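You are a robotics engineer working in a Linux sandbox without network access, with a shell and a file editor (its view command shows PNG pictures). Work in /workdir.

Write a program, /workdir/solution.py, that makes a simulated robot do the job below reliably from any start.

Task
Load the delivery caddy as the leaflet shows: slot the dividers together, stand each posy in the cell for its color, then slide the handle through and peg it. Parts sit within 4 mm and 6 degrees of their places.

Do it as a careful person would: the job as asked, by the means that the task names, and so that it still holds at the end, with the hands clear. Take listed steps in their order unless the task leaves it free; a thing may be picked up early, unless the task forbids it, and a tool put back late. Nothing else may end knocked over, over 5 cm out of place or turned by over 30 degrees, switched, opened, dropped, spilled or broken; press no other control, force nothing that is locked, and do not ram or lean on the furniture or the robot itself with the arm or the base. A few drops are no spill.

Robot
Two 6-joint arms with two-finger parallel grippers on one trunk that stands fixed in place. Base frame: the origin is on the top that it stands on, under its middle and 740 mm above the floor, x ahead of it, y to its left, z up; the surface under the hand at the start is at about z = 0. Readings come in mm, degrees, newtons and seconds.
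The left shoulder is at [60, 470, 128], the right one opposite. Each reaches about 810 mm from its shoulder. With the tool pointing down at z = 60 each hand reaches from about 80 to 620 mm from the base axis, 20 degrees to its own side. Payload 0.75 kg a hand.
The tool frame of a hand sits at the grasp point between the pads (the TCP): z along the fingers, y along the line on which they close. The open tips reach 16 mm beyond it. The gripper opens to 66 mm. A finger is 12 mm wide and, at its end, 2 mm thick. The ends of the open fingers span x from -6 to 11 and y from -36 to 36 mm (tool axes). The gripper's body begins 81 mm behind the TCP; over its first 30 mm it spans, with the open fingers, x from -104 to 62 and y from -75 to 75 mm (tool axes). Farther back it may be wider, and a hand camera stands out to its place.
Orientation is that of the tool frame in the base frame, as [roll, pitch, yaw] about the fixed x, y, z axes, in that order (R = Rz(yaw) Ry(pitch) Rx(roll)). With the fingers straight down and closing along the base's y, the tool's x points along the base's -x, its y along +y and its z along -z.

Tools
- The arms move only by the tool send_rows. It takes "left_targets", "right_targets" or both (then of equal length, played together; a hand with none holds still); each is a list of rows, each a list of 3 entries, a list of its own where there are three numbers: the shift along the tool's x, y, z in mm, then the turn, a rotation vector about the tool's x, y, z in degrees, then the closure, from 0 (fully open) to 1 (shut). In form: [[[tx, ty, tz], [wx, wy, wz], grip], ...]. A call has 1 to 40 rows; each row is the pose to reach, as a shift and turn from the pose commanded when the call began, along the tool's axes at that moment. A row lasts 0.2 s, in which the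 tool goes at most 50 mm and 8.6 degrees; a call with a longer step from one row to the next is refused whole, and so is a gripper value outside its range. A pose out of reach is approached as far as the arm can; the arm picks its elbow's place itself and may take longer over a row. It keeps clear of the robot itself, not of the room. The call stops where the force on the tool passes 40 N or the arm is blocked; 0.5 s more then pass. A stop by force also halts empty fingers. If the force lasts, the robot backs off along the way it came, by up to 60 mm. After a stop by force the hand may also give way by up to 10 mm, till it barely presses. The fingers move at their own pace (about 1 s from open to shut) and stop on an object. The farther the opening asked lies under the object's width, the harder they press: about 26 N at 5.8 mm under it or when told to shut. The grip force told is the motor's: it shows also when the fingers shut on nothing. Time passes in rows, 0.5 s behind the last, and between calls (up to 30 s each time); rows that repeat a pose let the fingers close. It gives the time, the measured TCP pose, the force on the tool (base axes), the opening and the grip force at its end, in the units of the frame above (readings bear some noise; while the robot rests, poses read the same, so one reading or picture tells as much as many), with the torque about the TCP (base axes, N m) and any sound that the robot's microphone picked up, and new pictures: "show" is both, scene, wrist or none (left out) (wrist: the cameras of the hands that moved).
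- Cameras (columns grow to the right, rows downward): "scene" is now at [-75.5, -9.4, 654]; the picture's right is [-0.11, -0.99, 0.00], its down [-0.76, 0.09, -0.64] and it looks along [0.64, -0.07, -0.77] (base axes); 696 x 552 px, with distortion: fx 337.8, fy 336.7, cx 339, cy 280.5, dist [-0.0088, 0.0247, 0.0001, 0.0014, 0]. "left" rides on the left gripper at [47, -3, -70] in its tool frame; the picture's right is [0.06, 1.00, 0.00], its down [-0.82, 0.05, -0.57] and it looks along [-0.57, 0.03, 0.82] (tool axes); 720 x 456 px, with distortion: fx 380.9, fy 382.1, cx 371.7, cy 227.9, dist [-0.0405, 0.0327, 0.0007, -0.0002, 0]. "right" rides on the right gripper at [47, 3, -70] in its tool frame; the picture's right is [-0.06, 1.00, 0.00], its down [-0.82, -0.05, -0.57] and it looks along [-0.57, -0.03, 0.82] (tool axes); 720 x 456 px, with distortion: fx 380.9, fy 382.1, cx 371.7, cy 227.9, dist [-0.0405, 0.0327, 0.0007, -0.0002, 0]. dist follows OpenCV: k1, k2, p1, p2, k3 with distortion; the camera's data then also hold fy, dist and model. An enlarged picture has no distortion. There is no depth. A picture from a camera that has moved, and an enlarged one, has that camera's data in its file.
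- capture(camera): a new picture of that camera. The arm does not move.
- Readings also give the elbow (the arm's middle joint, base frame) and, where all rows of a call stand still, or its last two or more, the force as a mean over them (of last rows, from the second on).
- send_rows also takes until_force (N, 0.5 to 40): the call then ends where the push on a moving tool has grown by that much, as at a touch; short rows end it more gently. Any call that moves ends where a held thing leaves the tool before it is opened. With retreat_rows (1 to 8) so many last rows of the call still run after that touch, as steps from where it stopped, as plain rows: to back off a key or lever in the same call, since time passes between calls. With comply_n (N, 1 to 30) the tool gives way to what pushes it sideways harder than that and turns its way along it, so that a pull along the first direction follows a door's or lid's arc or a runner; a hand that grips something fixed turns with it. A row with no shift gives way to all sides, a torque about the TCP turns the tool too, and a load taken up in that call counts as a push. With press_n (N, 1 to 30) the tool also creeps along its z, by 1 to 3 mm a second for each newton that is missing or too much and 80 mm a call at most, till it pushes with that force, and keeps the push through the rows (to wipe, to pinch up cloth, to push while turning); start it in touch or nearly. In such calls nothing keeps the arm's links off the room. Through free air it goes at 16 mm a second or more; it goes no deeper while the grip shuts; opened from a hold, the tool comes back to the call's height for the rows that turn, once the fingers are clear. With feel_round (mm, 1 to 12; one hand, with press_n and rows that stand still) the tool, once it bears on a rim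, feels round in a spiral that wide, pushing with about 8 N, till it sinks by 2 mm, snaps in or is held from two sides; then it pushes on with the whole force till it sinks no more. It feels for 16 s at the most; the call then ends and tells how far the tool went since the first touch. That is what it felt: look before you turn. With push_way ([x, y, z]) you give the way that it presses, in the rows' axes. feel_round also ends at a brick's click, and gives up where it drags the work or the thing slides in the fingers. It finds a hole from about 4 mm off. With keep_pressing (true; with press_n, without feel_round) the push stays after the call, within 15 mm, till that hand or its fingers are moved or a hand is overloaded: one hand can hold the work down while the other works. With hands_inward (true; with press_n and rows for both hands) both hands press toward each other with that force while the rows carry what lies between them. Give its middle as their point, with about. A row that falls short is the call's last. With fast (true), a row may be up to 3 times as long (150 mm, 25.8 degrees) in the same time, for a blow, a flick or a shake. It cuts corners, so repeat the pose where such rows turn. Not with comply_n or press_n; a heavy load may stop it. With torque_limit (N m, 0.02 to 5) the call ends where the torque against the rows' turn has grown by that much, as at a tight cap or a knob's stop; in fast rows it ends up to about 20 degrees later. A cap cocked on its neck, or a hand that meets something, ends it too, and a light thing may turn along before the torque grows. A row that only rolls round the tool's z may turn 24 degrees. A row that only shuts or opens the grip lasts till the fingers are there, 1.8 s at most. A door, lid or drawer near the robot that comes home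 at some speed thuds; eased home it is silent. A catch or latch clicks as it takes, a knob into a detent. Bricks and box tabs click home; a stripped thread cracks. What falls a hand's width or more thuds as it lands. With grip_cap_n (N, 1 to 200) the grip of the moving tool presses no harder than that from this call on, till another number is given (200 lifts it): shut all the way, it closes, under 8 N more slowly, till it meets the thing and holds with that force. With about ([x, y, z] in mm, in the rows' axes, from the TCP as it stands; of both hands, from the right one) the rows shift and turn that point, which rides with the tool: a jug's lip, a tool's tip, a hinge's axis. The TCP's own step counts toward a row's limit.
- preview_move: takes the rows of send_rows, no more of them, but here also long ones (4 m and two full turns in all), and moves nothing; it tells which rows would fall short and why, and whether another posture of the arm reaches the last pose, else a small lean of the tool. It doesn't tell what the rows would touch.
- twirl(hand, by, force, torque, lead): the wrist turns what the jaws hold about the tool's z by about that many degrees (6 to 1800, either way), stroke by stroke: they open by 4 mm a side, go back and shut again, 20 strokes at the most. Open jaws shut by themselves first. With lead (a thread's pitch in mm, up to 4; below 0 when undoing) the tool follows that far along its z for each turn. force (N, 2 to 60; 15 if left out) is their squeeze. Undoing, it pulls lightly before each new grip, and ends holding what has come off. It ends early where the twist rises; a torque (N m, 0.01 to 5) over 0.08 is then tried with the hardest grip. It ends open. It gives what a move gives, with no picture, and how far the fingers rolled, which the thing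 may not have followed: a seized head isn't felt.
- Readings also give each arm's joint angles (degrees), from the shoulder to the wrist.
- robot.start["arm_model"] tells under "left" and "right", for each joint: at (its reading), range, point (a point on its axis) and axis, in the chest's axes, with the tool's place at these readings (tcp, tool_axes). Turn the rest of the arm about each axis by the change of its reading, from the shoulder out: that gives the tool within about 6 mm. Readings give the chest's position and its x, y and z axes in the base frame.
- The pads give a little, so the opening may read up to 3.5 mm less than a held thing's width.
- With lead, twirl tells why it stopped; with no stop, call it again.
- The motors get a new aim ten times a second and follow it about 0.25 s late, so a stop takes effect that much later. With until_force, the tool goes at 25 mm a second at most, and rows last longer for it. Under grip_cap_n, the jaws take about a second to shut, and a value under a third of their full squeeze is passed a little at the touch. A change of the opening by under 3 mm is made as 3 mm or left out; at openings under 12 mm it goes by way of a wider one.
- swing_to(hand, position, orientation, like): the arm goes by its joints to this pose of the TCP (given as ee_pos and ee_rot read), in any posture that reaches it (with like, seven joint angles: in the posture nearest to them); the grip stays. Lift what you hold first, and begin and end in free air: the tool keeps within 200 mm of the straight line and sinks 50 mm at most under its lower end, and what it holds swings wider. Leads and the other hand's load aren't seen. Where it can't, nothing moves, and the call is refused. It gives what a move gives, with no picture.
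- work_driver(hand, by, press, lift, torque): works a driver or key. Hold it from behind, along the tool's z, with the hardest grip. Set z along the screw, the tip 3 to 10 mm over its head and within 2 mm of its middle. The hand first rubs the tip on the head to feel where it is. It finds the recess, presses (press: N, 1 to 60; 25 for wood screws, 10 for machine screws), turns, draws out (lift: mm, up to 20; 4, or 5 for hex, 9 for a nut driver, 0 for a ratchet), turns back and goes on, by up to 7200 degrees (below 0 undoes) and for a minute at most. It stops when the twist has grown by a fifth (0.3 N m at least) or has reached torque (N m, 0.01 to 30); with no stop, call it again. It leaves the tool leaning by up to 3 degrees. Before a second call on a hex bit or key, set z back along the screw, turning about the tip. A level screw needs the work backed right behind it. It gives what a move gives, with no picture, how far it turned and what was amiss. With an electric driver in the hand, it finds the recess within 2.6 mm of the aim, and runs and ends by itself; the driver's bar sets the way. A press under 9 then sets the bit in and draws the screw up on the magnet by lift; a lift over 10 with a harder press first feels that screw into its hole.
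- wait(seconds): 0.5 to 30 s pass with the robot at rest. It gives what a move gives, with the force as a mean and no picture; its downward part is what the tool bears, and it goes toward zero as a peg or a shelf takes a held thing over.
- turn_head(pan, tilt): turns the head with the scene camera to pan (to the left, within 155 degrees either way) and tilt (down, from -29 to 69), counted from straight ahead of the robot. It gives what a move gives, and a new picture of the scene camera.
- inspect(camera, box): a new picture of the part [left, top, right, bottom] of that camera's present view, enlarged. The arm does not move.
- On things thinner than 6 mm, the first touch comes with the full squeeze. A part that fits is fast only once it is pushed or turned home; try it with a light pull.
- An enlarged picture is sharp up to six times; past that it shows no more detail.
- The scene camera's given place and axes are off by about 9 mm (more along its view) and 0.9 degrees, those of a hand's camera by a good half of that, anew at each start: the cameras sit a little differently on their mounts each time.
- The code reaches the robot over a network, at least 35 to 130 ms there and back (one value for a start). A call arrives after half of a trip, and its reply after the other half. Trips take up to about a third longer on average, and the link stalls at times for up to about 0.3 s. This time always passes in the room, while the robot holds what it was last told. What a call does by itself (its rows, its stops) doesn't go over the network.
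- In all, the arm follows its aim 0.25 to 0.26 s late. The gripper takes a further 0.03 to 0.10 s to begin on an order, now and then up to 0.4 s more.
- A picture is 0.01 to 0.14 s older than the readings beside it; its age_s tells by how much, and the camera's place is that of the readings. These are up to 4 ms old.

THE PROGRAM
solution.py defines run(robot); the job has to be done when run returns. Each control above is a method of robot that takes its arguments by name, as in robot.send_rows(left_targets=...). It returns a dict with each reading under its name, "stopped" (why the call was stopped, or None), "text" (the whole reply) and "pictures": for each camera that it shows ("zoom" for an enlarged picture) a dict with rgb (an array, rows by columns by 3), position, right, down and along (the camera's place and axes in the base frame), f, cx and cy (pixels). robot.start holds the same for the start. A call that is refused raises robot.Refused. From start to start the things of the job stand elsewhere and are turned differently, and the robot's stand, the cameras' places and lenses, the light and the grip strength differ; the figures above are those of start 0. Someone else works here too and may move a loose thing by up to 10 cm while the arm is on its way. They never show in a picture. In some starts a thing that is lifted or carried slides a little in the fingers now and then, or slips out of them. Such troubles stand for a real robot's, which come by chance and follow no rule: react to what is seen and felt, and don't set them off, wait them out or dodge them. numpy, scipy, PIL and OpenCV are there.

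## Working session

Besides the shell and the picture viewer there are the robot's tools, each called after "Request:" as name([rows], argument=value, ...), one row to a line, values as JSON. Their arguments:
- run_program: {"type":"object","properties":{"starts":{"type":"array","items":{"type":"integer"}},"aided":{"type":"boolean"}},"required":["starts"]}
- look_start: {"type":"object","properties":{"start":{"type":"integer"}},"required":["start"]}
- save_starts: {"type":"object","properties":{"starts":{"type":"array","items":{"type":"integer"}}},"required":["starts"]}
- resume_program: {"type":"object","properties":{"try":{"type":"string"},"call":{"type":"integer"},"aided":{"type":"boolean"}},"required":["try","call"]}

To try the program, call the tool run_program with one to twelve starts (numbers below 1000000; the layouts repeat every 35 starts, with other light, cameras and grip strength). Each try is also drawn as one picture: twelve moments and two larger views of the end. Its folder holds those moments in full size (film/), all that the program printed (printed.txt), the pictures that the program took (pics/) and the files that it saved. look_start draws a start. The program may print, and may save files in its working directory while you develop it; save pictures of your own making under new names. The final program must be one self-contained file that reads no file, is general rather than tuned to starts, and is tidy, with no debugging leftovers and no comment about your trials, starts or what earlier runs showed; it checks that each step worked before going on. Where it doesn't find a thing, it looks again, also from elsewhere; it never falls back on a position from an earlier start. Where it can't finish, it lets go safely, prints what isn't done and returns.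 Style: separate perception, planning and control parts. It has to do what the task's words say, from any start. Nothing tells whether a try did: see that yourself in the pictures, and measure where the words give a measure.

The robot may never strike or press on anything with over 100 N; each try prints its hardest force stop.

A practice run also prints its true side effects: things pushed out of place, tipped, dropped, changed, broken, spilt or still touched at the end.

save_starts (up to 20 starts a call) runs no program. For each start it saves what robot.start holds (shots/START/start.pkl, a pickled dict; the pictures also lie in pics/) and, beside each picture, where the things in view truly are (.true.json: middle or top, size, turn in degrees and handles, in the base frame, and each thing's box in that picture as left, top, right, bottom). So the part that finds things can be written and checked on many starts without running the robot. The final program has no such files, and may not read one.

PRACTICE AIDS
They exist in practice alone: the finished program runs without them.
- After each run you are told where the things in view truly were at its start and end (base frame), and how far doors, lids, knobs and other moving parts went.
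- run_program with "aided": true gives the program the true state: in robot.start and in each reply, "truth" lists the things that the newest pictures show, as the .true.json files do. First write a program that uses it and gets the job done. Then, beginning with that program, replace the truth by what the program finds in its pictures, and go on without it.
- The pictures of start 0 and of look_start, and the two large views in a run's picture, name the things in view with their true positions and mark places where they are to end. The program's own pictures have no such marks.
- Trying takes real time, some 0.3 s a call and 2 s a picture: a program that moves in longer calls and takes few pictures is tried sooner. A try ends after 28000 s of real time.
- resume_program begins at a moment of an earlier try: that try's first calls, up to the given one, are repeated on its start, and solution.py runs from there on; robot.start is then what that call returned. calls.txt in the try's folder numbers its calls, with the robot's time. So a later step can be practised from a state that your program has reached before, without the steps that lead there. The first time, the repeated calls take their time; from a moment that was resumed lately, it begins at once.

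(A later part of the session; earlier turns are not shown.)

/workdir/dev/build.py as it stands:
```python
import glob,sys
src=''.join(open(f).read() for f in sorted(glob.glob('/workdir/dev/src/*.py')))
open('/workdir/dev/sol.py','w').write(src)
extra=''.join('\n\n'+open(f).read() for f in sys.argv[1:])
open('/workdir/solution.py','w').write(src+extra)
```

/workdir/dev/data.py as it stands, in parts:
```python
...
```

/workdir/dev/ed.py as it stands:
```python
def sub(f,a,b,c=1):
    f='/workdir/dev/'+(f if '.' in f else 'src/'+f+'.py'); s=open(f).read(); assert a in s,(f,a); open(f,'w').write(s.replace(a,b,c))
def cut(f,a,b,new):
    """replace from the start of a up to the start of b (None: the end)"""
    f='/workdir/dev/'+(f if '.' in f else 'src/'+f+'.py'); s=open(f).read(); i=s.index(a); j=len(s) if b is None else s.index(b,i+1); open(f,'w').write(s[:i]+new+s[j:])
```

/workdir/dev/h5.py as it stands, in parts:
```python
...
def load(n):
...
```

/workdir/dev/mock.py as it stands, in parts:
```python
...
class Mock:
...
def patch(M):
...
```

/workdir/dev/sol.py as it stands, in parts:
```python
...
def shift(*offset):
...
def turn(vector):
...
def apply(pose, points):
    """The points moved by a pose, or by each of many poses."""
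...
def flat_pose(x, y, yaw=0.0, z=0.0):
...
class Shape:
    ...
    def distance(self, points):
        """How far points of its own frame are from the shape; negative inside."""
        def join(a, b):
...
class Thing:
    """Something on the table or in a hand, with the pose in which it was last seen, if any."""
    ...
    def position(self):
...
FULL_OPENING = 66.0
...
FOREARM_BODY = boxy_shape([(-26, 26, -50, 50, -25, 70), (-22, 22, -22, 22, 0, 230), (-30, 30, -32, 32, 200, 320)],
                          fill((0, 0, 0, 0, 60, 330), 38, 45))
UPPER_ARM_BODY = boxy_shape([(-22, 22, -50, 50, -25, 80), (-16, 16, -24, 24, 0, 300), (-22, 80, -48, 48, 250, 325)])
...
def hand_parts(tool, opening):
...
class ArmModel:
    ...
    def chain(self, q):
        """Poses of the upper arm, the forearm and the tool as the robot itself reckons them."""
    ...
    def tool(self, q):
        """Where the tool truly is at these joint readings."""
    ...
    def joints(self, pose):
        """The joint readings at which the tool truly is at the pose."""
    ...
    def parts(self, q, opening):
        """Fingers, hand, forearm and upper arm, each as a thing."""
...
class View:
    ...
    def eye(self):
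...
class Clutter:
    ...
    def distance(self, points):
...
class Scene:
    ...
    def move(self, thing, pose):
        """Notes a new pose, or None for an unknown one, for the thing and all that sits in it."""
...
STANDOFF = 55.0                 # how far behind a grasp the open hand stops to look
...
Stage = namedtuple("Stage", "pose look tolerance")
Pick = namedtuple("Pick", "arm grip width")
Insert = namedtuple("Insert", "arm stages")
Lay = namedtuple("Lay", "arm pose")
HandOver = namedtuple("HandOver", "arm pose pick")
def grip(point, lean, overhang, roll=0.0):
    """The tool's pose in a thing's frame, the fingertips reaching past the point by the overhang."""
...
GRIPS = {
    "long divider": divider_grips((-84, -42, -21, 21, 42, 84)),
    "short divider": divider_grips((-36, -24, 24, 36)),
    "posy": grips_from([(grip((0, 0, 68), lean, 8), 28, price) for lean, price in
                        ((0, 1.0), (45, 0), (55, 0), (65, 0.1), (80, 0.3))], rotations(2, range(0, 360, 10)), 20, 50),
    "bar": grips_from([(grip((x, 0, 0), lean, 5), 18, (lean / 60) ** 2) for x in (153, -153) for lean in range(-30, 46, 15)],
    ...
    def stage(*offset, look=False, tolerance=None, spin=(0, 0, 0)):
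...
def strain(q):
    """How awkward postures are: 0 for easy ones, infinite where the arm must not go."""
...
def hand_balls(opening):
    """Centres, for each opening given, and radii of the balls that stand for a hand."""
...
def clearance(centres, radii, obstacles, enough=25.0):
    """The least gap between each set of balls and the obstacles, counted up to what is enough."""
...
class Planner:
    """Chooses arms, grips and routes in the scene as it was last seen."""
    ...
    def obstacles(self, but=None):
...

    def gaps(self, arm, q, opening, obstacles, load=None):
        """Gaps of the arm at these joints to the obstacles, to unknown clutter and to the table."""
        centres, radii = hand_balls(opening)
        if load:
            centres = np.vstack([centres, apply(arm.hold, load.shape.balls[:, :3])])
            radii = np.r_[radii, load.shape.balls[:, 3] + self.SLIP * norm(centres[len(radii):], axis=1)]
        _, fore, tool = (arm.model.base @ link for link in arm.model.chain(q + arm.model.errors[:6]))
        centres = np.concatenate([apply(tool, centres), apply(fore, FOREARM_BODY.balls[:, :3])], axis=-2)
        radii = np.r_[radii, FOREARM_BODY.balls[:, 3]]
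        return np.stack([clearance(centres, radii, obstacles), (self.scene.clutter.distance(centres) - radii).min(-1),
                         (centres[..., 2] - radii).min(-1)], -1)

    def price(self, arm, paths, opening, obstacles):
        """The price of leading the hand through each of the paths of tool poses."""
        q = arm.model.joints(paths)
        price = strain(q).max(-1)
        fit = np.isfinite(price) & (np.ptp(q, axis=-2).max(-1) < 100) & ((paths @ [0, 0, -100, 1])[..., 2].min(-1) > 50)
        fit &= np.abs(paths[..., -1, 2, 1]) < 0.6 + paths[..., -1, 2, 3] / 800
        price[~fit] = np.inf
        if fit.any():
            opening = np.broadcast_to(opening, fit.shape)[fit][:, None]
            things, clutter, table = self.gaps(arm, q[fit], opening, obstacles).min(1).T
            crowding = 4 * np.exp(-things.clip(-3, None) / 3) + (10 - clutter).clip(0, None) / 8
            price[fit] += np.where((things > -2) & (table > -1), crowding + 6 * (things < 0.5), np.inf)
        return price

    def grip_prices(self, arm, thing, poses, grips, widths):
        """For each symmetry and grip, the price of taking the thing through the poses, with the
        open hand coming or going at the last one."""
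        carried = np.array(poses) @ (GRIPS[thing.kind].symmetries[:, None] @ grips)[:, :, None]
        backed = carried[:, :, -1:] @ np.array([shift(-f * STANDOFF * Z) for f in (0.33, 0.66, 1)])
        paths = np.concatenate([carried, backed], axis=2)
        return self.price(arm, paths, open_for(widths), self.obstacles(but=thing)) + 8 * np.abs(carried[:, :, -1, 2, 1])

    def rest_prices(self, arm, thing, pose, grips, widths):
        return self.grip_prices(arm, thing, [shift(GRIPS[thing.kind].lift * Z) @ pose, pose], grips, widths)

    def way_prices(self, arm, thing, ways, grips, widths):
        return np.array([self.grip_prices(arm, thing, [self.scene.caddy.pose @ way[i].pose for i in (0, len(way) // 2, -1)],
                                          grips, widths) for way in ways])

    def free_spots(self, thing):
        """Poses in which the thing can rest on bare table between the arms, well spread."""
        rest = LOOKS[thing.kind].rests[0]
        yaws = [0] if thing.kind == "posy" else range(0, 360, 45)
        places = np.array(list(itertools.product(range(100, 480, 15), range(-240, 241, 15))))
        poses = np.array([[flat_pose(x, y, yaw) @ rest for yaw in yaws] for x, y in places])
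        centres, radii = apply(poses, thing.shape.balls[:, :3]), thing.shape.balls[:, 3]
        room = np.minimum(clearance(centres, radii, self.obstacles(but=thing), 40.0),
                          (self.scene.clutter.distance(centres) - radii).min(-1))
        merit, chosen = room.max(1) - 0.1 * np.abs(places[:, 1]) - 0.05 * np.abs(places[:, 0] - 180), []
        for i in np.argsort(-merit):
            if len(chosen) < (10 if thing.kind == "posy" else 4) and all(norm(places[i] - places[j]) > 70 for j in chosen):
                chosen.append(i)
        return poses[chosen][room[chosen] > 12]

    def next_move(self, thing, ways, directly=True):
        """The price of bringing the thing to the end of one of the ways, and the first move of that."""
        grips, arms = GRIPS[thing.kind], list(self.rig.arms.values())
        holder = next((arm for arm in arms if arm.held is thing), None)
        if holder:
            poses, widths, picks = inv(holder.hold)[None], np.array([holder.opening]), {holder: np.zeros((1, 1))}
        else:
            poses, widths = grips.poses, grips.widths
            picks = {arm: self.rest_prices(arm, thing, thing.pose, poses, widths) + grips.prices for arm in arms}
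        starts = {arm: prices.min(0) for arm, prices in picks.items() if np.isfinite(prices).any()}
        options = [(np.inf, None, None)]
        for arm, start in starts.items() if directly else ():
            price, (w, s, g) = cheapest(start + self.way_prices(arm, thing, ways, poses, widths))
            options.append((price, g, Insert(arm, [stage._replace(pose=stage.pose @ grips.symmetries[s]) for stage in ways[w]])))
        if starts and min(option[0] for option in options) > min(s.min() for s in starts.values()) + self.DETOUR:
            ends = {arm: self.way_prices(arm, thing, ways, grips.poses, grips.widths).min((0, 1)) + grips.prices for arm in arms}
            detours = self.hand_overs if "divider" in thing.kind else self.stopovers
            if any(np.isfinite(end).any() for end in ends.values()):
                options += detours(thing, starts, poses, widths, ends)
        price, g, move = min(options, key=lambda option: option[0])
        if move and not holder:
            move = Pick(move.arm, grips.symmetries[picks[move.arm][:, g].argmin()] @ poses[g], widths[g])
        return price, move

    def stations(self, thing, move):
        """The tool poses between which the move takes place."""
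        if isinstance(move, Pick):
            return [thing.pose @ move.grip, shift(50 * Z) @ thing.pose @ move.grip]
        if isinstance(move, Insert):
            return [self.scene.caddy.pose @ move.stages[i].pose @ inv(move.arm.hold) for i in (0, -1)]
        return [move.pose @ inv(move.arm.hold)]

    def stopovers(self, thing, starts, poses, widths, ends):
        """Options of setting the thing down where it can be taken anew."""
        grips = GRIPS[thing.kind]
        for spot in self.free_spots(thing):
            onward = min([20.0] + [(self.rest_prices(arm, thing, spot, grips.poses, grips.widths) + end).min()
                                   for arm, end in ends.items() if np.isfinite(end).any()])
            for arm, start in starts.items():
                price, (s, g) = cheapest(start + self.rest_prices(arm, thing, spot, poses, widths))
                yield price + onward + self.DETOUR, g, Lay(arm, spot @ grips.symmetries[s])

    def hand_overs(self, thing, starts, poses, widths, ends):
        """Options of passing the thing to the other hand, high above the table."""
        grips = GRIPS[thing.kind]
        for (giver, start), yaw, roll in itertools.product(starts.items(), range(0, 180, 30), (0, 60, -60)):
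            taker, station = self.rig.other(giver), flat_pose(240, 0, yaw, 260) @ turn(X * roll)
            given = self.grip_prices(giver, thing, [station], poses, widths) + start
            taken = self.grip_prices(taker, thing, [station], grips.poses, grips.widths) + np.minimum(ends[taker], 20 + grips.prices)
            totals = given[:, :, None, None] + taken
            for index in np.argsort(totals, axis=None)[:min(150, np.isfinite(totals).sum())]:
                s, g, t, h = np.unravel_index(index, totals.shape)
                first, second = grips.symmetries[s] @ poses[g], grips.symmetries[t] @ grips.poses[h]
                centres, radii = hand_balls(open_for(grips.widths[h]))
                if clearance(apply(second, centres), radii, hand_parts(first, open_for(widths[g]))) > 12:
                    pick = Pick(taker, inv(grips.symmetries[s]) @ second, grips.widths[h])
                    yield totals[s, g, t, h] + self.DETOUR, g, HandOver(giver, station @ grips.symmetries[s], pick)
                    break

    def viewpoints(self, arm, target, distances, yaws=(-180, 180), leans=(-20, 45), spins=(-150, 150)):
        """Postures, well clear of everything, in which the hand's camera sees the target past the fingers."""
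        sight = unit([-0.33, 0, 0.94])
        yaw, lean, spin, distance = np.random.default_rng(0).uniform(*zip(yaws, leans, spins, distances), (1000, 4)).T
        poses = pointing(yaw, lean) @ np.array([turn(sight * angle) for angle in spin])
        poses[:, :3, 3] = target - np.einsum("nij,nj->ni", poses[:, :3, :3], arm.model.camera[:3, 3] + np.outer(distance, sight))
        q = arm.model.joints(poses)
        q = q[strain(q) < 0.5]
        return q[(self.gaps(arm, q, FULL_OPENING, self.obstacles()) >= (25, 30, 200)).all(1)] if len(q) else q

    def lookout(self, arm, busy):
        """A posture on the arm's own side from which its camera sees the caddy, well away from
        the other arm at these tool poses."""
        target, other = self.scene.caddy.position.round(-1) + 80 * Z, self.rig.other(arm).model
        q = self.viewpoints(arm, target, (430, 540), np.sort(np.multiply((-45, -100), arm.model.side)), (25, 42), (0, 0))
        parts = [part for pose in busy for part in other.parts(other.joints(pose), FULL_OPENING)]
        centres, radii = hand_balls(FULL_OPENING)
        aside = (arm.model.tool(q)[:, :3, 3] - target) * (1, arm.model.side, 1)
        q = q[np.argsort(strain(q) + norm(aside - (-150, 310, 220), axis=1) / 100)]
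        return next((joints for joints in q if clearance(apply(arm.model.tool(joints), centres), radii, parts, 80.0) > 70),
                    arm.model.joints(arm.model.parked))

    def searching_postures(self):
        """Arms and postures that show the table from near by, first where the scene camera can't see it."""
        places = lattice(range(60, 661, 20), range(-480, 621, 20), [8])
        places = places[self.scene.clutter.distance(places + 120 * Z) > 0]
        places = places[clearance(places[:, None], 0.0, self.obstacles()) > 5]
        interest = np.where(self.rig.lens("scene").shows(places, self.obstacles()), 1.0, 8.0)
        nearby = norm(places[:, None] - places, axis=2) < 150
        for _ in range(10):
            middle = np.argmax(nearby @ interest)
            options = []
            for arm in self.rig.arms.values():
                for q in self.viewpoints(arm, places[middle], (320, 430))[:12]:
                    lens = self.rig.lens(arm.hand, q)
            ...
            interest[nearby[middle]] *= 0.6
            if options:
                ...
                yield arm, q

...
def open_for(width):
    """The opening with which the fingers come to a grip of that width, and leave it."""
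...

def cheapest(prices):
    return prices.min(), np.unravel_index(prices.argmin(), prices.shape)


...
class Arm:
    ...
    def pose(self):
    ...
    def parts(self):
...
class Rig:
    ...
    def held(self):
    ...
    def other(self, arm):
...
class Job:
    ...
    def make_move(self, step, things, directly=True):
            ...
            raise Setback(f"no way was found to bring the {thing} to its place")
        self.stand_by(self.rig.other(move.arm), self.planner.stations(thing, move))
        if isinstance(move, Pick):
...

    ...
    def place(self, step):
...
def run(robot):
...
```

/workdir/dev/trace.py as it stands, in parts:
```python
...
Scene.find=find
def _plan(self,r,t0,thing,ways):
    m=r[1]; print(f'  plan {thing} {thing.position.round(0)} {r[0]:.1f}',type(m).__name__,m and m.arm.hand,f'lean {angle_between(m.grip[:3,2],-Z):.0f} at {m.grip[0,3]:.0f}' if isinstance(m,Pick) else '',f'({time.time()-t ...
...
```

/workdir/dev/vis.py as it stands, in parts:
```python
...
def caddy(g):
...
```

```bash
cd /workdir/dev && cat > e5.py <<'E'
from ed import *
cut('g_plan','    def lookout(self, arm, busy):','    def searching_postures','''    def lookout(self, arm, busy):
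        """A posture on the arm's own side from which its camera sees the caddy, well away from
        the busy parts."""
        target = self.scene.caddy.position.round(-1) + 80 * Z
        q = self.viewpoints(arm, target, (430, 540), np.sort(np.multiply((-45, -100), arm.model.side)), (15, 42), (0, 0))
        centres, radii = hand_balls(FULL_OPENING)
        aside = (arm.model.tool(q)[:, :3, 3] - target) * (1, arm.model.side, 1)
        q = q[np.argsort(strain(q) + norm(aside - (-150, 310, 220), axis=1) / 100)]
        return next((joints for joints in q if clearance(apply(arm.model.tool(joints), centres), radii, busy, 99.0) > 80),
                    arm.model.joints(arm.model.parked))

''')
cut('g_plan','    def stations(self','    def stopovers','''    def busy_parts(self, thing, move):
        """The arm's parts and the thing, at each of the poses between which the move takes place."""
        model, hold = move.arm.model, inv(move.grip) if isinstance(move, Pick) else move.arm.hold
        if isinstance(move, Insert):
            poses = [self.scene.caddy.pose @ move.stages[i].pose for i in (0, -1)]
        else:
            poses = [shift(z * Z) @ (thing if isinstance(move, Pick) else move).pose for z in (0, 60)]
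        return [part for pose in poses for part in
                [Thing(thing.kind, pose)] + model.parts(model.joints(pose @ inv(hold)), FULL_OPENING) if np.isfinite(part.pose).all()]

''')
sub('i_job','self.planner.stations','self.planner.busy_parts')
E
python3 e5.py && python3 build.py dbg.py && (python3 mock.py 0 2 5 > m1.txt 2>&1 & python3 mock.py 0 14 > m2.txt 2>&1; wait; cat m1.txt m2.txt)
cat > r2.py <<'E'
from mock import *
import mock
_l=Planner.lookout
def lo(pl,arm,busy):
    q=_l(pl,arm,busy); print(arm.hand,q.round(0),(arm.model.tool(q)[:3,3]-pl.scene.caddy.position).round(0)); 
    if busy: raise SystemExit
    return q
Planner.lookout=lo
for n in map(int,sys.argv[1:]):
    M=Mock(n%35,n,0); patch(M); print('==',n)
    try: S.run(M)
    except SystemExit: pass
E
python3 r2.py 0 2 5 14 32
```

```text
ROUTE
yellow posy
[[ 71.  42.  56.  43.  61. -71.]
 [ 67.   2. 113. -43.  31.  61.]]
[[ 146. -156.  126.]
 [ 306.   68.  157.]]
[[ -1.  35.  42.]
 [ -1. 152.  73.]]
57 False [[ -1. -11.  -0.  12.  25.  25.  23.  22.  19.   4. -11. -10. -15. -10.  -1.]
 [ 35.  29.  29.  37.  50.  69.  88. 108. 126. 130. 135. 142. 152. 153. 152.]
 [ 42.  44.  46.  49.  51.  53.  55.  58.  60.  62.  64.  67.  69.  71.  73.]]
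2 L L L L L L L L (2s)R R L <Setback: there is no clear route for the left arm.> R_L L_L L L_R <The caddy is loaded.> 2280 49s
ROUTE
yellow posy
[[ 78.  43.  55.  29.  45. -42.]
 [ 70.   2. 114. -44.  32.  63.]]
[[ 128. -199.  126.]
 [ 289.   65.  157.]]
[[ 19. 109.  42.]
 [ -1.  40.  73.]]
52 False [[ 19.   5.  -5.  -1.  16.  25.  25.  25.  25.  10.  -9. -12. -13.]
 [109. 110. 117. 129. 144. 152. 131. 107.  87.  68.  54.  46.  42.]
 [ 42.  44.  47.  49.  52.  54.  57.  59.  62.  64.  67.  69.  72.]]
ROUTE
yellow posy
[[ 78.  43.  55.  29.  45. -42.]
 [ 70.   2. 114. -44.  32.  63.]]
[[ 128. -199.  126.]
 [ 289.   65.  157.]]
[[ 19. 109.  42.]
 [ -1.  40.  73.]]
52 False [[ 19.   5.  -5.  -1.  16.  25.  25.  25.  25.  10.  -9. -12. -13.]
 [109. 110. 117. 129. 144. 152. 131. 107.  87.  68.  54.  46.  42.]
 [ 42.  44.  47.  49.  52.  54.  57.  59.  62.  64.  67.  69.  72.]]
5 L L L L L L L L (2s)R L L <Setback: there is no clear route for the left arm.> <Setback: there is no clear route for the left arm.> L (2s)R L L_R <The caddy is loaded.> 2098 37s
ROUTE
yellow posy
[[ 77.  45.  51.  17.  41. -24.]
 [ 69.  10. 102. -42.  36.  62.]]
[[ 174. -210.  126.]
 [ 317.   27.  157.]]
[[  2. 127.  42.]
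 [ -1. 151.  73.]]
45 False [[  2.  -6.  -1.  10.  25.  25.  25.  25.  25.  23.   8.  -7.  -9. -11.  -6.]
 [127. 135. 146. 159. 174. 189. 191. 194. 197. 190. 181. 173. 166. 160. 154.]
 [ 42.  44.  46.  48.  50.  53.  55.  57.  59.  61.  63.  66.  68.  70.  72.]]
ROUTE
yellow posy
[[ 77.  45.  51.  17.  41. -24.]
 [ 69.  10. 102. -42.  36.  62.]]
[[ 174. -210.  126.]
 [ 317.   27.  157.]]
[[  2. 127.  42.]
 [ -1. 151.  73.]]
45 False [[  2.  -6.  -1.  10.  25.  25.  25.  25.  25.  23.   8.  -7.  -9. -11.  -6.]
 [127. 135. 146. 159. 174. 189. 191. 194. 197. 190. 181. 173. 166. 160. 154.]
 [ 42.  44.  46.  48.  50.  53.  55.  57.  59.  61.  63.  66.  68.  70.  72.]]
14 L L L L L R L R (2s)L R L <Setback: there is no clear route for the left arm.> <Setback: there is no clear route for the left arm.> R (4s)L L L_R <The caddy is loaded.> 2079 39s
== 0
left [  4. -45. 117.  34.  91. -61.] [-102.  303.  316.]
right [ 56. -44. 120.   6.  65. -10.] [-131. -296.  304.]
right [ 56. -44. 120.   6.  65. -10.] [-131. -296.  304.]
== 2
left [-32. -37. 123.  40. 101. -96.] [-93. 273. 276.]
right [ 69. -25. 111.  -4.  53.   5.] [-138. -304.  296.]
right [ 69. -25. 111.  -4.  53.   5.] [-138. -304.  296.]
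== 5
left [-22. -38. 116.  36. 102. -86.] [-82. 261. 300.]
right [ 73. -27. 112.  -7.  54.  11.] [-141. -303.  295.]
right [ 73. -27. 112.  -7.  54.  11.] [-141. -303.  295.]
== 14
left [-27. -36. 119.  41. 102. -93.] [-92. 302. 290.]
right [ 64. -32. 116.   0.  55.  -0.] [-144. -305.  296.]
right [ 64. -32. 116.   0.  55.  -0.] [-144. -305.  296.]
== 32
left [ 58. -40. 114.   3.  68.  -5.] [-144.  293.  317.]
right [ -7. -42. 115.  37.  96. -71.] [-104. -315.  321.]
right [ -7. -42. 115.  37.  96. -71.] [-104. -315.  321.]
```

```bash
cd /workdir/dev && cat > e5.py <<'E'
from ed import *
sub('g_plan','''well away from
        the busy parts."""
        target = self.scene.caddy.position.round(-1) + 80 * Z''','''well away from
        the other arm and the busy parts."""
        target, busy = self.scene.caddy.position.round(-1) + 80 * Z, [*busy, *self.rig.other(arm).parts()]''')
E
python3 e5.py && python3 build.py dbg.py && cat > r3.py <<'E'
from mock import *
import mock
_r=mock._route
def route(pl,arm,goal):
    try: return _r(pl,arm,goal)
    except Setback:
        print([(str(t),t.position.round(0).tolist()) for t in pl.scene.things if t.carrier is None], apply(arm.held.pose,[168*X,-168*X]).round(0))
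        f=pl.scene.clutter.field; h=(f<0).sum(2)
        for i in range(70,5,-2): print(f'{i*10-100:4d}',''.join(' .123456789abcdefg'[(v+1)//2] for v in h[i,150:40:-1]))
        raise SystemExit
Planner.route=route
for n in map(int,sys.argv[1:]):
    M=Mock(n%35,n,0); patch(M); print('==',n)
    try: S.run(M)
    except SystemExit: pass
E
(python3 mock.py 0 2 5 > m1.txt 2>&1 & python3 r3.py 32 > m2.txt 2>&1; wait; cat m1.txt m2.txt)
```

```text
2 L L L L L L L L (3s)R R L R_L (2s)L_L L L_R <The caddy is loaded.> 2284 47s
5 L L L L L L L L R L L L (3s)R L L_R <The caddy is loaded.> 2061 31s
== 32
[('caddy', [333.0, -54.0, 0.0]), ('rack', [465.0, 262.0, 0.0]), ('bar', [220.0, 163.0, 44.0]), ('peg', [243.0, 326.0, 8.0]), ('peg', [183.0, 54.0, 8.0])] [[388. 166.  44.]
 [ 52. 160.  44.]]
 600                                                            .2333333333334e eeeeeeeeeeeee eeeee4               
 580                                               ............ .3333333333337  eeeeeeeeeeeeeeeeee                 
 560                                               111111111111.1444444444444e..eeeeeeeeeeee1eeeee                 
 540                                               12222212222221455555555555e12eeeeeeeeeeeeeeeee.                 
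 520                                                222   2   22245  6  6    e  e     e e  eeeeee                  
 500                                                                                                               
 480                                                                                                              1
 460                                                                                                             22
 440                                                                                                             32
 420                                                                                                             2 
 400                                                                                                               
 380                                                                                                               
 360                                                                                                               
 340                                                                                                               
 320                                                                                                               
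 300                                                                                                               
 280                                                                                                               
 260 ...122                              . ..                                                                      
 240 4333222                            .11112211..1.1.  .111                                                      
 220   666554                                .3443223222 .233                                                      
 200                                          1255554454 .244                                                      
 180                                                                                                               
 160                                                                                                               
 140                                                                                                               
 120                                                                                                               
 100                                                                                                               
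  80                                                                                                               
  60                                                                                                               
  40                                                                                                               
  20                                                                                                               
   0                                                                                                               
 -20                                                                                                               
 -40                                                                                                               
```

View /workdir/shots/32/pics/000_scene.png

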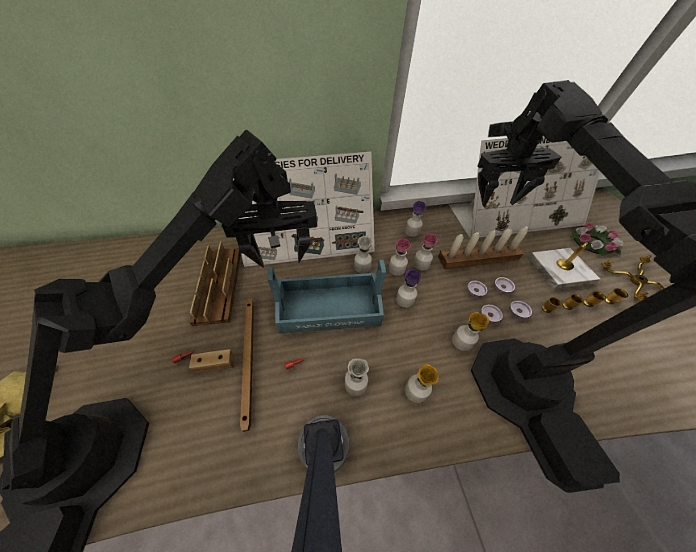

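```bash
cd /workdir/dev && cat > e5.py <<'E'
from ed import *
sub('g_plan','''Pick = namedtuple''','''Offers = namedtuple("Offers", "prices postures")    # of holding a thing, for each symmetry and grip
Pick = namedtuple''')
cut('g_plan','    def gaps(self','    def free_spots','''    def gaps(self, arm, q, opening, obstacles, load=None):
        """Gaps of the arm at these joints to the obstacles, to unknown clutter and to the table."""
        upper, fore, tool = (arm.model.base @ link for link in arm.model.chain(q + arm.model.errors[:6]))
        (centres, radii), own = hand_balls(opening), np.inf
        if load:
            carried = apply(arm.hold, load.shape.balls[:, :3])
            swollen = load.shape.balls[:, 3] + self.SLIP * norm(carried, axis=1)
            own = clearance(apply(inv(upper) @ tool, carried), swollen, [Thing("upper arm", np.eye(4), shape=UPPER_ARM_BODY)])
            centres, radii = np.vstack([centres, carried]), np.r_[radii, swollen]
        centres = np.concatenate([apply(tool, centres), apply(fore, FOREARM_BODY.balls[:, :3])], axis=-2)
        radii = np.r_[radii, FOREARM_BODY.balls[:, 3]]
        return np.stack([np.minimum(clearance(centres, radii, obstacles), own),
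                         (self.scene.clutter.distance(centres) - radii).min(-1), (centres[..., 2] - radii).min(-1)], -1)

    def offers(self, arm, thing, poses, grips, widths):
        """What it costs to take the thing through the poses, the open hand coming or going at the last."""
        carried = np.array(poses) @ (GRIPS[thing.kind].symmetries[:, None] @ grips)[:, :, None]
        backed = carried[:, :, -1:] @ np.array([shift(-f * STANDOFF * Z) for f in (0.33, 0.66, 1)])
        paths = np.concatenate([carried, backed], axis=2)
        q, slant = arm.model.joints(paths), np.abs(paths[..., -1, 2, 1])
        prices = strain(q).max(-1) + 8 * slant
        fit = np.isfinite(prices) & (np.ptp(q, axis=-2).max(-1) < 100) & ((paths @ [0, 0, -100, 1])[..., 2].min(-1) > 50)
        fit &= slant < 0.6 + paths[..., -1, 2, 3] / 800
        prices[~fit] = np.inf
        if fit.any():
            opening = np.broadcast_to(open_for(widths), fit.shape)[fit][:, None]
            things, clutter, table = self.gaps(arm, q[fit], opening, self.obstacles(but=thing)).min(1).T
            crowding = 4 * np.exp(-things.clip(-3, None) / 3) + (10 - clutter).clip(0, None) / 8
            prices[fit] += np.where((things > -2) & (table > -1), crowding + 6 * (things < 0.5), np.inf)
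        return Offers(prices, np.nan_to_num(q[:, :, 0]))

    def rest_offers(self, arm, thing, pose, grips, widths):
        return self.offers(arm, thing, [shift(GRIPS[thing.kind].lift * Z) @ pose, pose], grips, widths)

    def way_offers(self, arm, thing, ways, grips, widths):
        """The offers of all the ways, one after the other."""
        offers = [self.offers(arm, thing, [self.scene.caddy.pose @ way[i].pose for i in (0, len(way) // 2, -1)], grips, widths)
                  for way in ways]
        return Offers(*(np.vstack(column) for column in zip(*offers)))

''')
cut('g_plan','    def next_move(self','    def busy_parts','''    def next_move(self, thing, ways, directly=True):
        """The price of bringing the thing to the end of one of the ways, and the first move of that."""
        grips, arms = GRIPS[thing.kind], list(self.rig.arms.values())
        holder = next((arm for arm in arms if arm.held is thing), None)
        if holder:
            poses, widths = inv(holder.hold)[None], np.array([holder.opening])
            starts = {holder: Offers(np.zeros((1, 1)), holder.q[None, None])}
        else:
            poses, widths = grips.poses, grips.widths
            starts = self.pickups(thing, thing.pose, arms)
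        options = [(np.inf, None, None)]
        for arm, start in starts.items() if directly else ():
            price, (s, e, g) = cheapest_carry(start, self.way_offers(arm, thing, ways, poses, widths))
            way, symmetry = ways[e // len(grips.symmetries)], grips.symmetries[e % len(grips.symmetries)]
            options.append((price, (s, g), Insert(arm, [stage._replace(pose=stage.pose @ symmetry) for stage in way])))
        if starts and min(option[0] for option in options) > min(s.prices.min() for s in starts.values()) + self.DETOUR:
            ends = {arm: self.way_offers(arm, thing, ways, grips.poses, grips.widths) for arm in arms}
            detours = self.hand_overs if "divider" in thing.kind else self.stopovers
            if any(np.isfinite(end.prices).any() for end in ends.values()):
                options += detours(thing, starts, poses, widths, ends)
        price, index, move = min(options, key=lambda option: option[0])
        if move and not holder:
            move = Pick(move.arm, grips.symmetries[index[0]] @ poses[index[1]], widths[index[1]])
        return price, move

    def pickups(self, thing, pose, arms):
        """The offers of those arms that can take the thing from a resting pose."""
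        grips = GRIPS[thing.kind]
        offers = {arm: self.rest_offers(arm, thing, pose, grips.poses, grips.widths) for arm in arms}
        return {arm: Offers(o.prices + grips.prices, o.postures) for arm, o in offers.items() if np.isfinite(o.prices).any()}

''')
cut('g_plan','    def stopovers(self','    def viewpoints','''    def stopovers(self, thing, starts, poses, widths, ends):
        """Options of setting the thing down where it can be taken anew."""
        able = [arm for arm, end in ends.items() if np.isfinite(end.prices).any()]
        for spot in self.free_spots(thing):
            onward = min([20.0] + [cheapest_carry(again, ends[arm])[0] for arm, again in self.pickups(thing, spot, able).items()])
            for arm, start in starts.items():
                price, (s, e, g) = cheapest_carry(start, self.rest_offers(arm, thing, spot, poses, widths))
                yield price + onward + self.DETOUR, (s, g), Lay(arm, spot @ GRIPS[thing.kind].symmetries[e])

    def hand_overs(self, thing, starts, poses, widths, ends):
        """Options of passing the thing to the other hand, high above the table."""
        grips = GRIPS[thing.kind]
        for (giver, start), yaw, roll in itertools.product(starts.items(), range(0, 180, 30), (0, 60, -60)):
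            taker, station = self.rig.other(giver), flat_pose(240, 0, yaw, 260) @ turn(X * roll)
            given = self.offers(giver, thing, [station], poses, widths).prices + start.prices.min(0)
            taken = (self.offers(taker, thing, [station], grips.poses, grips.widths).prices
                     + np.minimum(ends[taker].prices.min(0), 20) + grips.prices)
            totals = given[:, :, None, None] + taken
            for index in np.argsort(totals, axis=None)[:min(150, np.isfinite(totals).sum())]:
                s, g, t, h = np.unravel_index(index, totals.shape)
                first, second = grips.symmetries[s] @ poses[g], grips.symmetries[t] @ grips.poses[h]
                centres, radii = hand_balls(open_for(grips.widths[h]))
                if clearance(apply(second, centres), radii, hand_parts(first, open_for(widths[g]))) > 12:
                    pick = Pick(taker, inv(grips.symmetries[s]) @ second, grips.widths[h])
                    yield (totals[s, g, t, h] + self.DETOUR, (start.prices[:, g].argmin(), g),
                           HandOver(giver, station @ grips.symmetries[s], pick))
                    break

''')
cut('g_plan','def cheapest(prices)',None,'''def cheapest_carry(start, end):
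    """The least price of carrying a thing from one set of offers to another, much turning being
    dear; and the index of its start, of its end and of its grip."""
    def windings(q):
        return np.stack([q[..., 5] + 0.8 * q[..., 3] - q[..., 0], 0.8 * q[..., 3]], -1) / 160

    prices = start.prices[:, None] + end.prices + ((windings(start.postures)[:, None] - windings(end.postures)) ** 2).sum(-1)
    return prices.min(), np.unravel_index(prices.argmin(), prices.shape)
''')
E
python3 e5.py && python3 build.py dbg.py && (python3 mock.py 0 $(seq 0 2 34) > m1.txt 2>&1 & python3 mock.py 0 $(seq 1 2 34) > m2.txt 2>&1; wait; cat m1.txt m2.txt)
```

```text
0 L L L L R R R R R R R R (4s)R L L_R <The caddy is loaded.> 1796 32s
2 L L L L L L L L (3s)R R L R_L (3s)L_L L L_R <The caddy is loaded.> 2176 58s
4 L L L L R R R R R R R R (3s)L L L_R <The caddy is loaded.> 1666 27s
6 L L L L R R L R R R R R (2s)R_L L R <The caddy is loaded.> 1747 31s
8 L L L L R R R R (2s)R R R R (3s)L_L L R <The caddy is loaded.> 1718 29s
10 L L L L R R L R R R R R R L L_R <The caddy is loaded.> 1793 24s
12 L L L L R R R R R R R R_L (2s)L L L_R <The caddy is loaded.> 1892 32s
14 L L L L L R L R (2s)L R L R (4s)R L L_R <The caddy is loaded.> 1873 31s
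16 L L L L R R L R R R R R (2s)R L L_R <The caddy is loaded.> 1803 27s
18 L L L L R R L R R R R R (3s)L_L L R <The caddy is loaded.> 1861 25s
20 L L L L R R L L R R L R (2s)L L R_R <The caddy is loaded.> 1796 25s
22 L L L L R R R R R R L R (4s)L_R L L_R <The caddy is loaded.> 1896 35s
24 L L L L R R L R R R R R (4s)L L R <The caddy is loaded.> 1766 34s
26 L L L L R R R R R L R R (3s)L L L_R <The caddy is loaded.> 1746 24s
28 L L L L R R R R (2s)R L L R (2s)R L R <The caddy is loaded.> 1741 20s
30 L L L L R R L R R R R R R L L_R <The caddy is loaded.> 1775 25s
32 L Lh L L R R R R R R R R (3s)L L L_R <The caddy is loaded.> 1851 24s
34 L L L L R R R L R R L R (4s)R L L_R <The caddy is loaded.> 1823 31s
1 L L L L R R L R R R(2s) R R (3s)R L R <The caddy is loaded.> 1663 23s
3 L L L L R R R R R L R R (5s)L_L_L L R <The caddy is loaded.> 1938 52s
5 L L L L L L L L (2s)R L L L (2s)R L L_R <The caddy is loaded.> 1879 37s
7 L L L L R L L R R R R R (3s)L L R <The caddy is loaded.> 1683 18s
9 L L L L R R L R R R L R (3s)L_R L L_R <The caddy is loaded.> 1955 34s
11 L L L L L R L L L R L R R L L_R <The caddy is loaded.> 1930 32s
13 L L L L R R R R R L L L (3s)R L L_R <The caddy is loaded.> 1738 26s
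15 L L L L L R L R R L R R (3s)R L L_R <The caddy is loaded.> 1887 26s
17 L L L L R R R R R R R R (4s)L L L_R <The caddy is loaded.> 1685 26s
19 L L L L R R L R R R L R (2s)L L L_R <The caddy is loaded.> 1844 26s
21 L L L L R R R L R R R R (5s)L L L_R <The caddy is loaded.> 1791 26s
23 L L L L L R L R R R L R (4s)R L R <The caddy is loaded.> 1751 21s
25 L L L L R R R R R R R R (3s)L L R <The caddy is loaded.> 1666 23s
27 L L L L R R R R R R R R (4s)L_L L R <The caddy is loaded.> 1693 28s
29 L L L L R R R_L R R R R R (2s)R L R <The caddy is loaded.> 1805 20s
31 L L L L R R R R R L L R R L L_R <The caddy is loaded.> 1829 24s
33 L L L L L R L L R R L R (2s)R L L_R <The caddy is loaded.> 1879 32s
```

```bash
cd /workdir/dev && python3 - <<'E'
from ed import *
sub('trace.py','def _plan(self,r,t0,thing,ways):','def _plan(self,r,t0,thing,ways,*a):')
E
python3 build.py dbg.py trace.py
```

```text
(no output)
```

Request:
run_program(starts=[105,106,108,137], aided=true)

```text
start 105: the program ran to its end; ended at 615 s after 408 calls; force stops 0; side effects: none; picture: runs/013_start105/film.png
truly, at the start (base frame, mm): delivery caddy middle [317.0, 45.0, 87.0], turned -90.0 degrees; long divider middle [400.0, 331.0, 28.0], turned 0.0 degrees; short divider middle [325.0, 295.0, 28.0], turned 0.0 degrees; short divider middle [475.0, 295.0, 28.0], turned 0.0 degrees; short divider middle [400.0, 259.0, 28.0], turned 0.0 degrees; table posy middle [411.0, -278.0, 62.0], turned -80.0 degrees; table posy middle [241.0, -205.0, 62.0], turned 4.0 degrees; table posy middle [553.0, -358.0, 62.0], turned -85.0 degrees; table posy middle [103.0, -316.0, 62.0], turned -115.0 degrees; table posy middle [132.0, -151.0, 62.0], turned 69.0 degrees; table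 posy middle [310.0, -325.0, 62.0], turned 14.0 degrees; table posy middle [358.0, -179.0, 62.0], turned -118.0 degrees; table posy middle [223.0, -335.0, 62.0], turned -60.0 degrees; handle bar middle [200.0, 26.0, 9.0], turned -88.0 degrees; handle peg middle [263.0, 382.0, 8.0], turned 175.0 degrees; handle peg middle [457.0, 159.0, 8.0], turned 30.0 degrees
truly, at the end (base frame, mm): delivery caddy middle [317.0, 45.0, 87.0], turned -90.0 degrees; long divider middle [400.0, 331.0, 28.0], turned 0.0 degrees; short divider middle [325.0, 295.0, 28.0], turned 0.0 degrees; short divider middle [475.0, 295.0, 28.0], turned 0.0 degrees; short divider middle [400.0, 259.0, 28.0], turned 0.0 degrees; table posy middle [411.0, -278.0, 62.0], turned -80.0 degrees; table posy middle [241.0, -205.0, 62.0], turned 4.0 degrees; table posy middle [553.0, -358.0, 62.0], turned -85.0 degrees; table posy middle [103.0, -316.0, 62.0], turned -115.0 degrees; table posy middle [132.0, -151.0, 62.0], turned 69.0 degrees; table posy middle [310.0, -325.0, 62.0], turned 14.0 degrees; table posy middle [358.0, -179.0, 62.0], turned -118.0 degrees; table posy middle [223.0, -335.0, 62.0], turned -60.0 degrees; handle bar middle [200.0, 26.0, 9.0], turned -88.0 degrees; handle peg middle [263.0, 382.0, 8.0], turned 175.0 degrees; handle peg middle [457.0, 159.0, 8.0], turned 30.0 degrees
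7 setbacks; Not done: the long divider, the right short divider, the middle short divider, the left short divide done 408 180 584

start 106: the program ran to its end; ended at 678 s after 525 calls; force stops 0; side effects: none; picture: runs/013_start106/film.png
truly, at the start (base frame, mm): delivery caddy middle [377.0, 38.0, 87.0], turned -83.0 degrees; long divider middle [409.0, 358.0, 28.0], turned -11.0 degrees; short divider middle [329.0, 337.0, 28.0], turned -11.0 degrees; short divider middle [476.0, 309.0, 28.0], turned -11.0 degrees; short divider middle [395.0, 288.0, 28.0], turned -11.0 degrees; table posy middle [373.0, -313.0, 62.0], turned -93.0 degrees; table posy middle [572.0, -256.0, 62.0], turned -81.0 degrees; table posy middle [475.0, -321.0, 62.0], turned -174.0 degrees; table posy middle [120.0, -158.0, 62.0], turned -153.0 degrees; table posy middle [251.0, -368.0, 62.0], turned -171.0 degrees; table posy middle [428.0, -180.0, 62.0], turned -101.0 degrees; table posy middle [247.0, -218.0, 62.0], turned 168.0 degrees; table posy middle [341.0, -174.0, 62.0], turned -57.0 degrees; handle bar middle [238.0, 27.0, 9.0], turned 93.0 degrees; handle peg middle [167.0, 33.0, 8.0], turned -47.0 degrees; handle peg middle [197.0, 105.0, 8.0], turned -108.0 degrees
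truly, at the end (base frame, mm): delivery caddy middle [378.0, 38.0, 87.0], turned -83.0 degrees; long divider middle [378.0, 38.0, 32.0], turned -83.0 degrees; short divider middle [371.0, 101.0, 32.0], turned 7.0 degrees; short divider middle [378.0, 38.0, 32.0], turned 7.0 degrees; short divider middle [385.0, -25.0, 32.0], turned 6.0 degrees; table posy middle [405.0, 72.0, 72.0], turned -7.0 degrees; table posy middle [342.0, 67.0, 72.0], turned -31.0 degrees; table posy middle [350.0, 4.0, 72.0], turned -116.0 degrees; table posy middle [396.0, 137.0, 72.0], turned 148.0 degrees; table posy middle [357.0, -60.0, 72.0], turned -170.0 degrees; table posy middle [334.0, 129.0, 72.0], turned -91.0 degrees; table posy middle [412.0, 8.0, 72.0], turned -135.0 degrees; table posy middle [421.0, -53.0, 72.0], turned -70.0 degrees; handle bar middle [378.0, 38.0, 151.0], turned 97.0 degrees; handle peg middle [361.0, 182.0, 157.0], turned 4.0 degrees; handle peg middle [395.0, -106.0, 157.0], turned -171.0 degrees
0 setbacks; The caddy is loaded. done 525 219 764

start 108: the program ran to its end; ended at 939 s after 652 calls; force stops 0; side effects: none; picture: runs/013_start108/film.png
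truly, at the start (base frame, mm): delivery caddy middle [345.0, 80.0, 87.0], turned -90.0 degrees; long divider middle [452.0, 409.0, 28.0], turned -3.0 degrees; short divider middle [376.0, 377.0, 28.0], turned -3.0 degrees; short divider middle [525.0, 369.0, 28.0], turned -3.0 degrees; short divider middle [449.0, 337.0, 28.0], turned -3.0 degrees; table posy middle [171.0, -189.0, 62.0], turned 8.0 degrees; table posy middle [294.0, -133.0, 62.0], turned 82.0 degrees; table posy middle [366.0, -121.0, 62.0], turned 88.0 degrees; table posy middle [513.0, -193.0, 62.0], turned 79.0 degrees; table posy middle [657.0, -240.0, 62.0], turned 109.0 degrees; table posy middle [473.0, -73.0, 62.0], turned 171.0 degrees; table posy middle [469.0, 115.0, 62.0], turned -175.0 degrees; table posy middle [400.0, -252.0, 62.0], turned 84.0 degrees; handle bar middle [126.0, 103.0, 9.0], turned 70.0 degrees; handle peg middle [338.0, 247.0, 8.0], turned -24.0 degrees; handle peg middle [417.0, 260.0, 8.0], turned 84.0 degrees
truly, at the end (base frame, mm): delivery caddy middle [347.0, 80.0, 87.0], turned -91.0 degrees; long divider middle [348.0, 80.0, 32.0], turned -91.0 degrees; short divider middle [347.0, 16.0, 32.0], turned -1.0 degrees; short divider middle [349.0, 144.0, 32.0], turned -1.0 degrees; short divider middle [348.0, 80.0, 32.0], turned -1.0 degrees; table posy middle [379.0, 110.0, 72.0], turned 37.0 degrees; table posy middle [379.0, 49.0, 72.0], turned 140.0 degrees; table posy middle [376.0, -15.0, 72.0], turned 78.0 degrees; table posy middle [314.0, -12.0, 72.0], turned -32.0 degrees; table posy middle [380.0, 174.0, 72.0], turned 84.0 degrees; table posy middle [317.0, 175.0, 72.0], turned -180.0 degrees; table posy middle [316.0, 112.0, 72.0], turned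 174.0 degrees; table posy middle [314.0, 51.0, 72.0], turned 124.0 degrees; handle bar middle [347.0, 78.0, 151.0], turned 89.0 degrees; handle peg middle [350.0, 224.0, 157.0], turned -16.0 degrees; handle peg middle [344.0, -68.0, 157.0], turned 158.0 degrees
1 setbacks; The caddy is loaded. done 652 273 1010

start 137: the program ran to its end; ended at 1517 s after 725 calls; force stops 0; side effects: none; picture: runs/013_start137/film.png
truly, at the start (base frame, mm): delivery caddy middle [333.0, -54.0, 87.0], turned -94.0 degrees; long divider middle [467.0, 298.0, 28.0], turned -3.0 degrees; short divider middle [390.0, 266.0, 28.0], turned -3.0 degrees; short divider middle [540.0, 259.0, 28.0], turned -3.0 degrees; short divider middle [463.0, 226.0, 28.0], turned -3.0 degrees; table posy middle [447.0, -364.0, 62.0], turned -52.0 degrees; table posy middle [112.0, -88.0, 62.0], turned 116.0 degrees; table posy middle [598.0, -385.0, 62.0], turned -136.0 degrees; table posy middle [76.0, -222.0, 62.0], turned 158.0 degrees; table posy middle [176.0, -379.0, 62.0], turned -148.0 degrees; table posy middle [439.0, -282.0, 62.0], turned -97.0 degrees; table posy middle [465.0, -178.0, 62.0], turned -82.0 degrees; table posy middle [323.0, -273.0, 62.0], turned 111.0 degrees; handle bar middle [220.0, 163.0, 9.0], turned 1.0 degrees; handle peg middle [244.0, 323.0, 8.0], turned -160.0 degrees; handle peg middle [184.0, 51.0, 8.0], turned -166.0 degrees
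truly, at the end (base frame, mm): delivery caddy middle [333.0, -54.0, 87.0], turned -94.0 degrees; long divider middle [333.0, -54.0, 32.0], turned -94.0 degrees; short divider middle [330.0, -118.0, 32.0], turned 176.0 degrees; short divider middle [338.0, 10.0, 32.0], turned -4.0 degrees; short divider middle [333.0, -54.0, 32.0], turned -4.0 degrees; table posy middle [307.0, 42.0, 72.0], turned 14.0 degrees; table posy middle [361.0, -87.0, 72.0], turned 116.0 degrees; table posy middle [357.0, -149.0, 72.0], turned -149.0 degrees; table posy middle [371.0, 37.0, 72.0], turned 103.0 degrees; table posy middle [176.0, -379.0, 62.0], turned -148.0 degrees; table posy middle [369.0, -25.0, 72.0], turned -100.0 degrees; table posy middle [304.0, -20.0, 72.0], turned -126.0 degrees; table posy middle [323.0, -273.0, 62.0], turned 111.0 degrees; handle bar middle [220.0, 163.0, 9.0], turned 1.0 degrees; handle peg middle [244.0, 323.0, 8.0], turned -160.0 degrees; handle peg middle [184.0, 51.0, 8.0], turned -166.0 degrees
9 setbacks; Not done: the yellow posy of the front row, the purple posy of the front row, the handle, the left p done 725 370 1522
```

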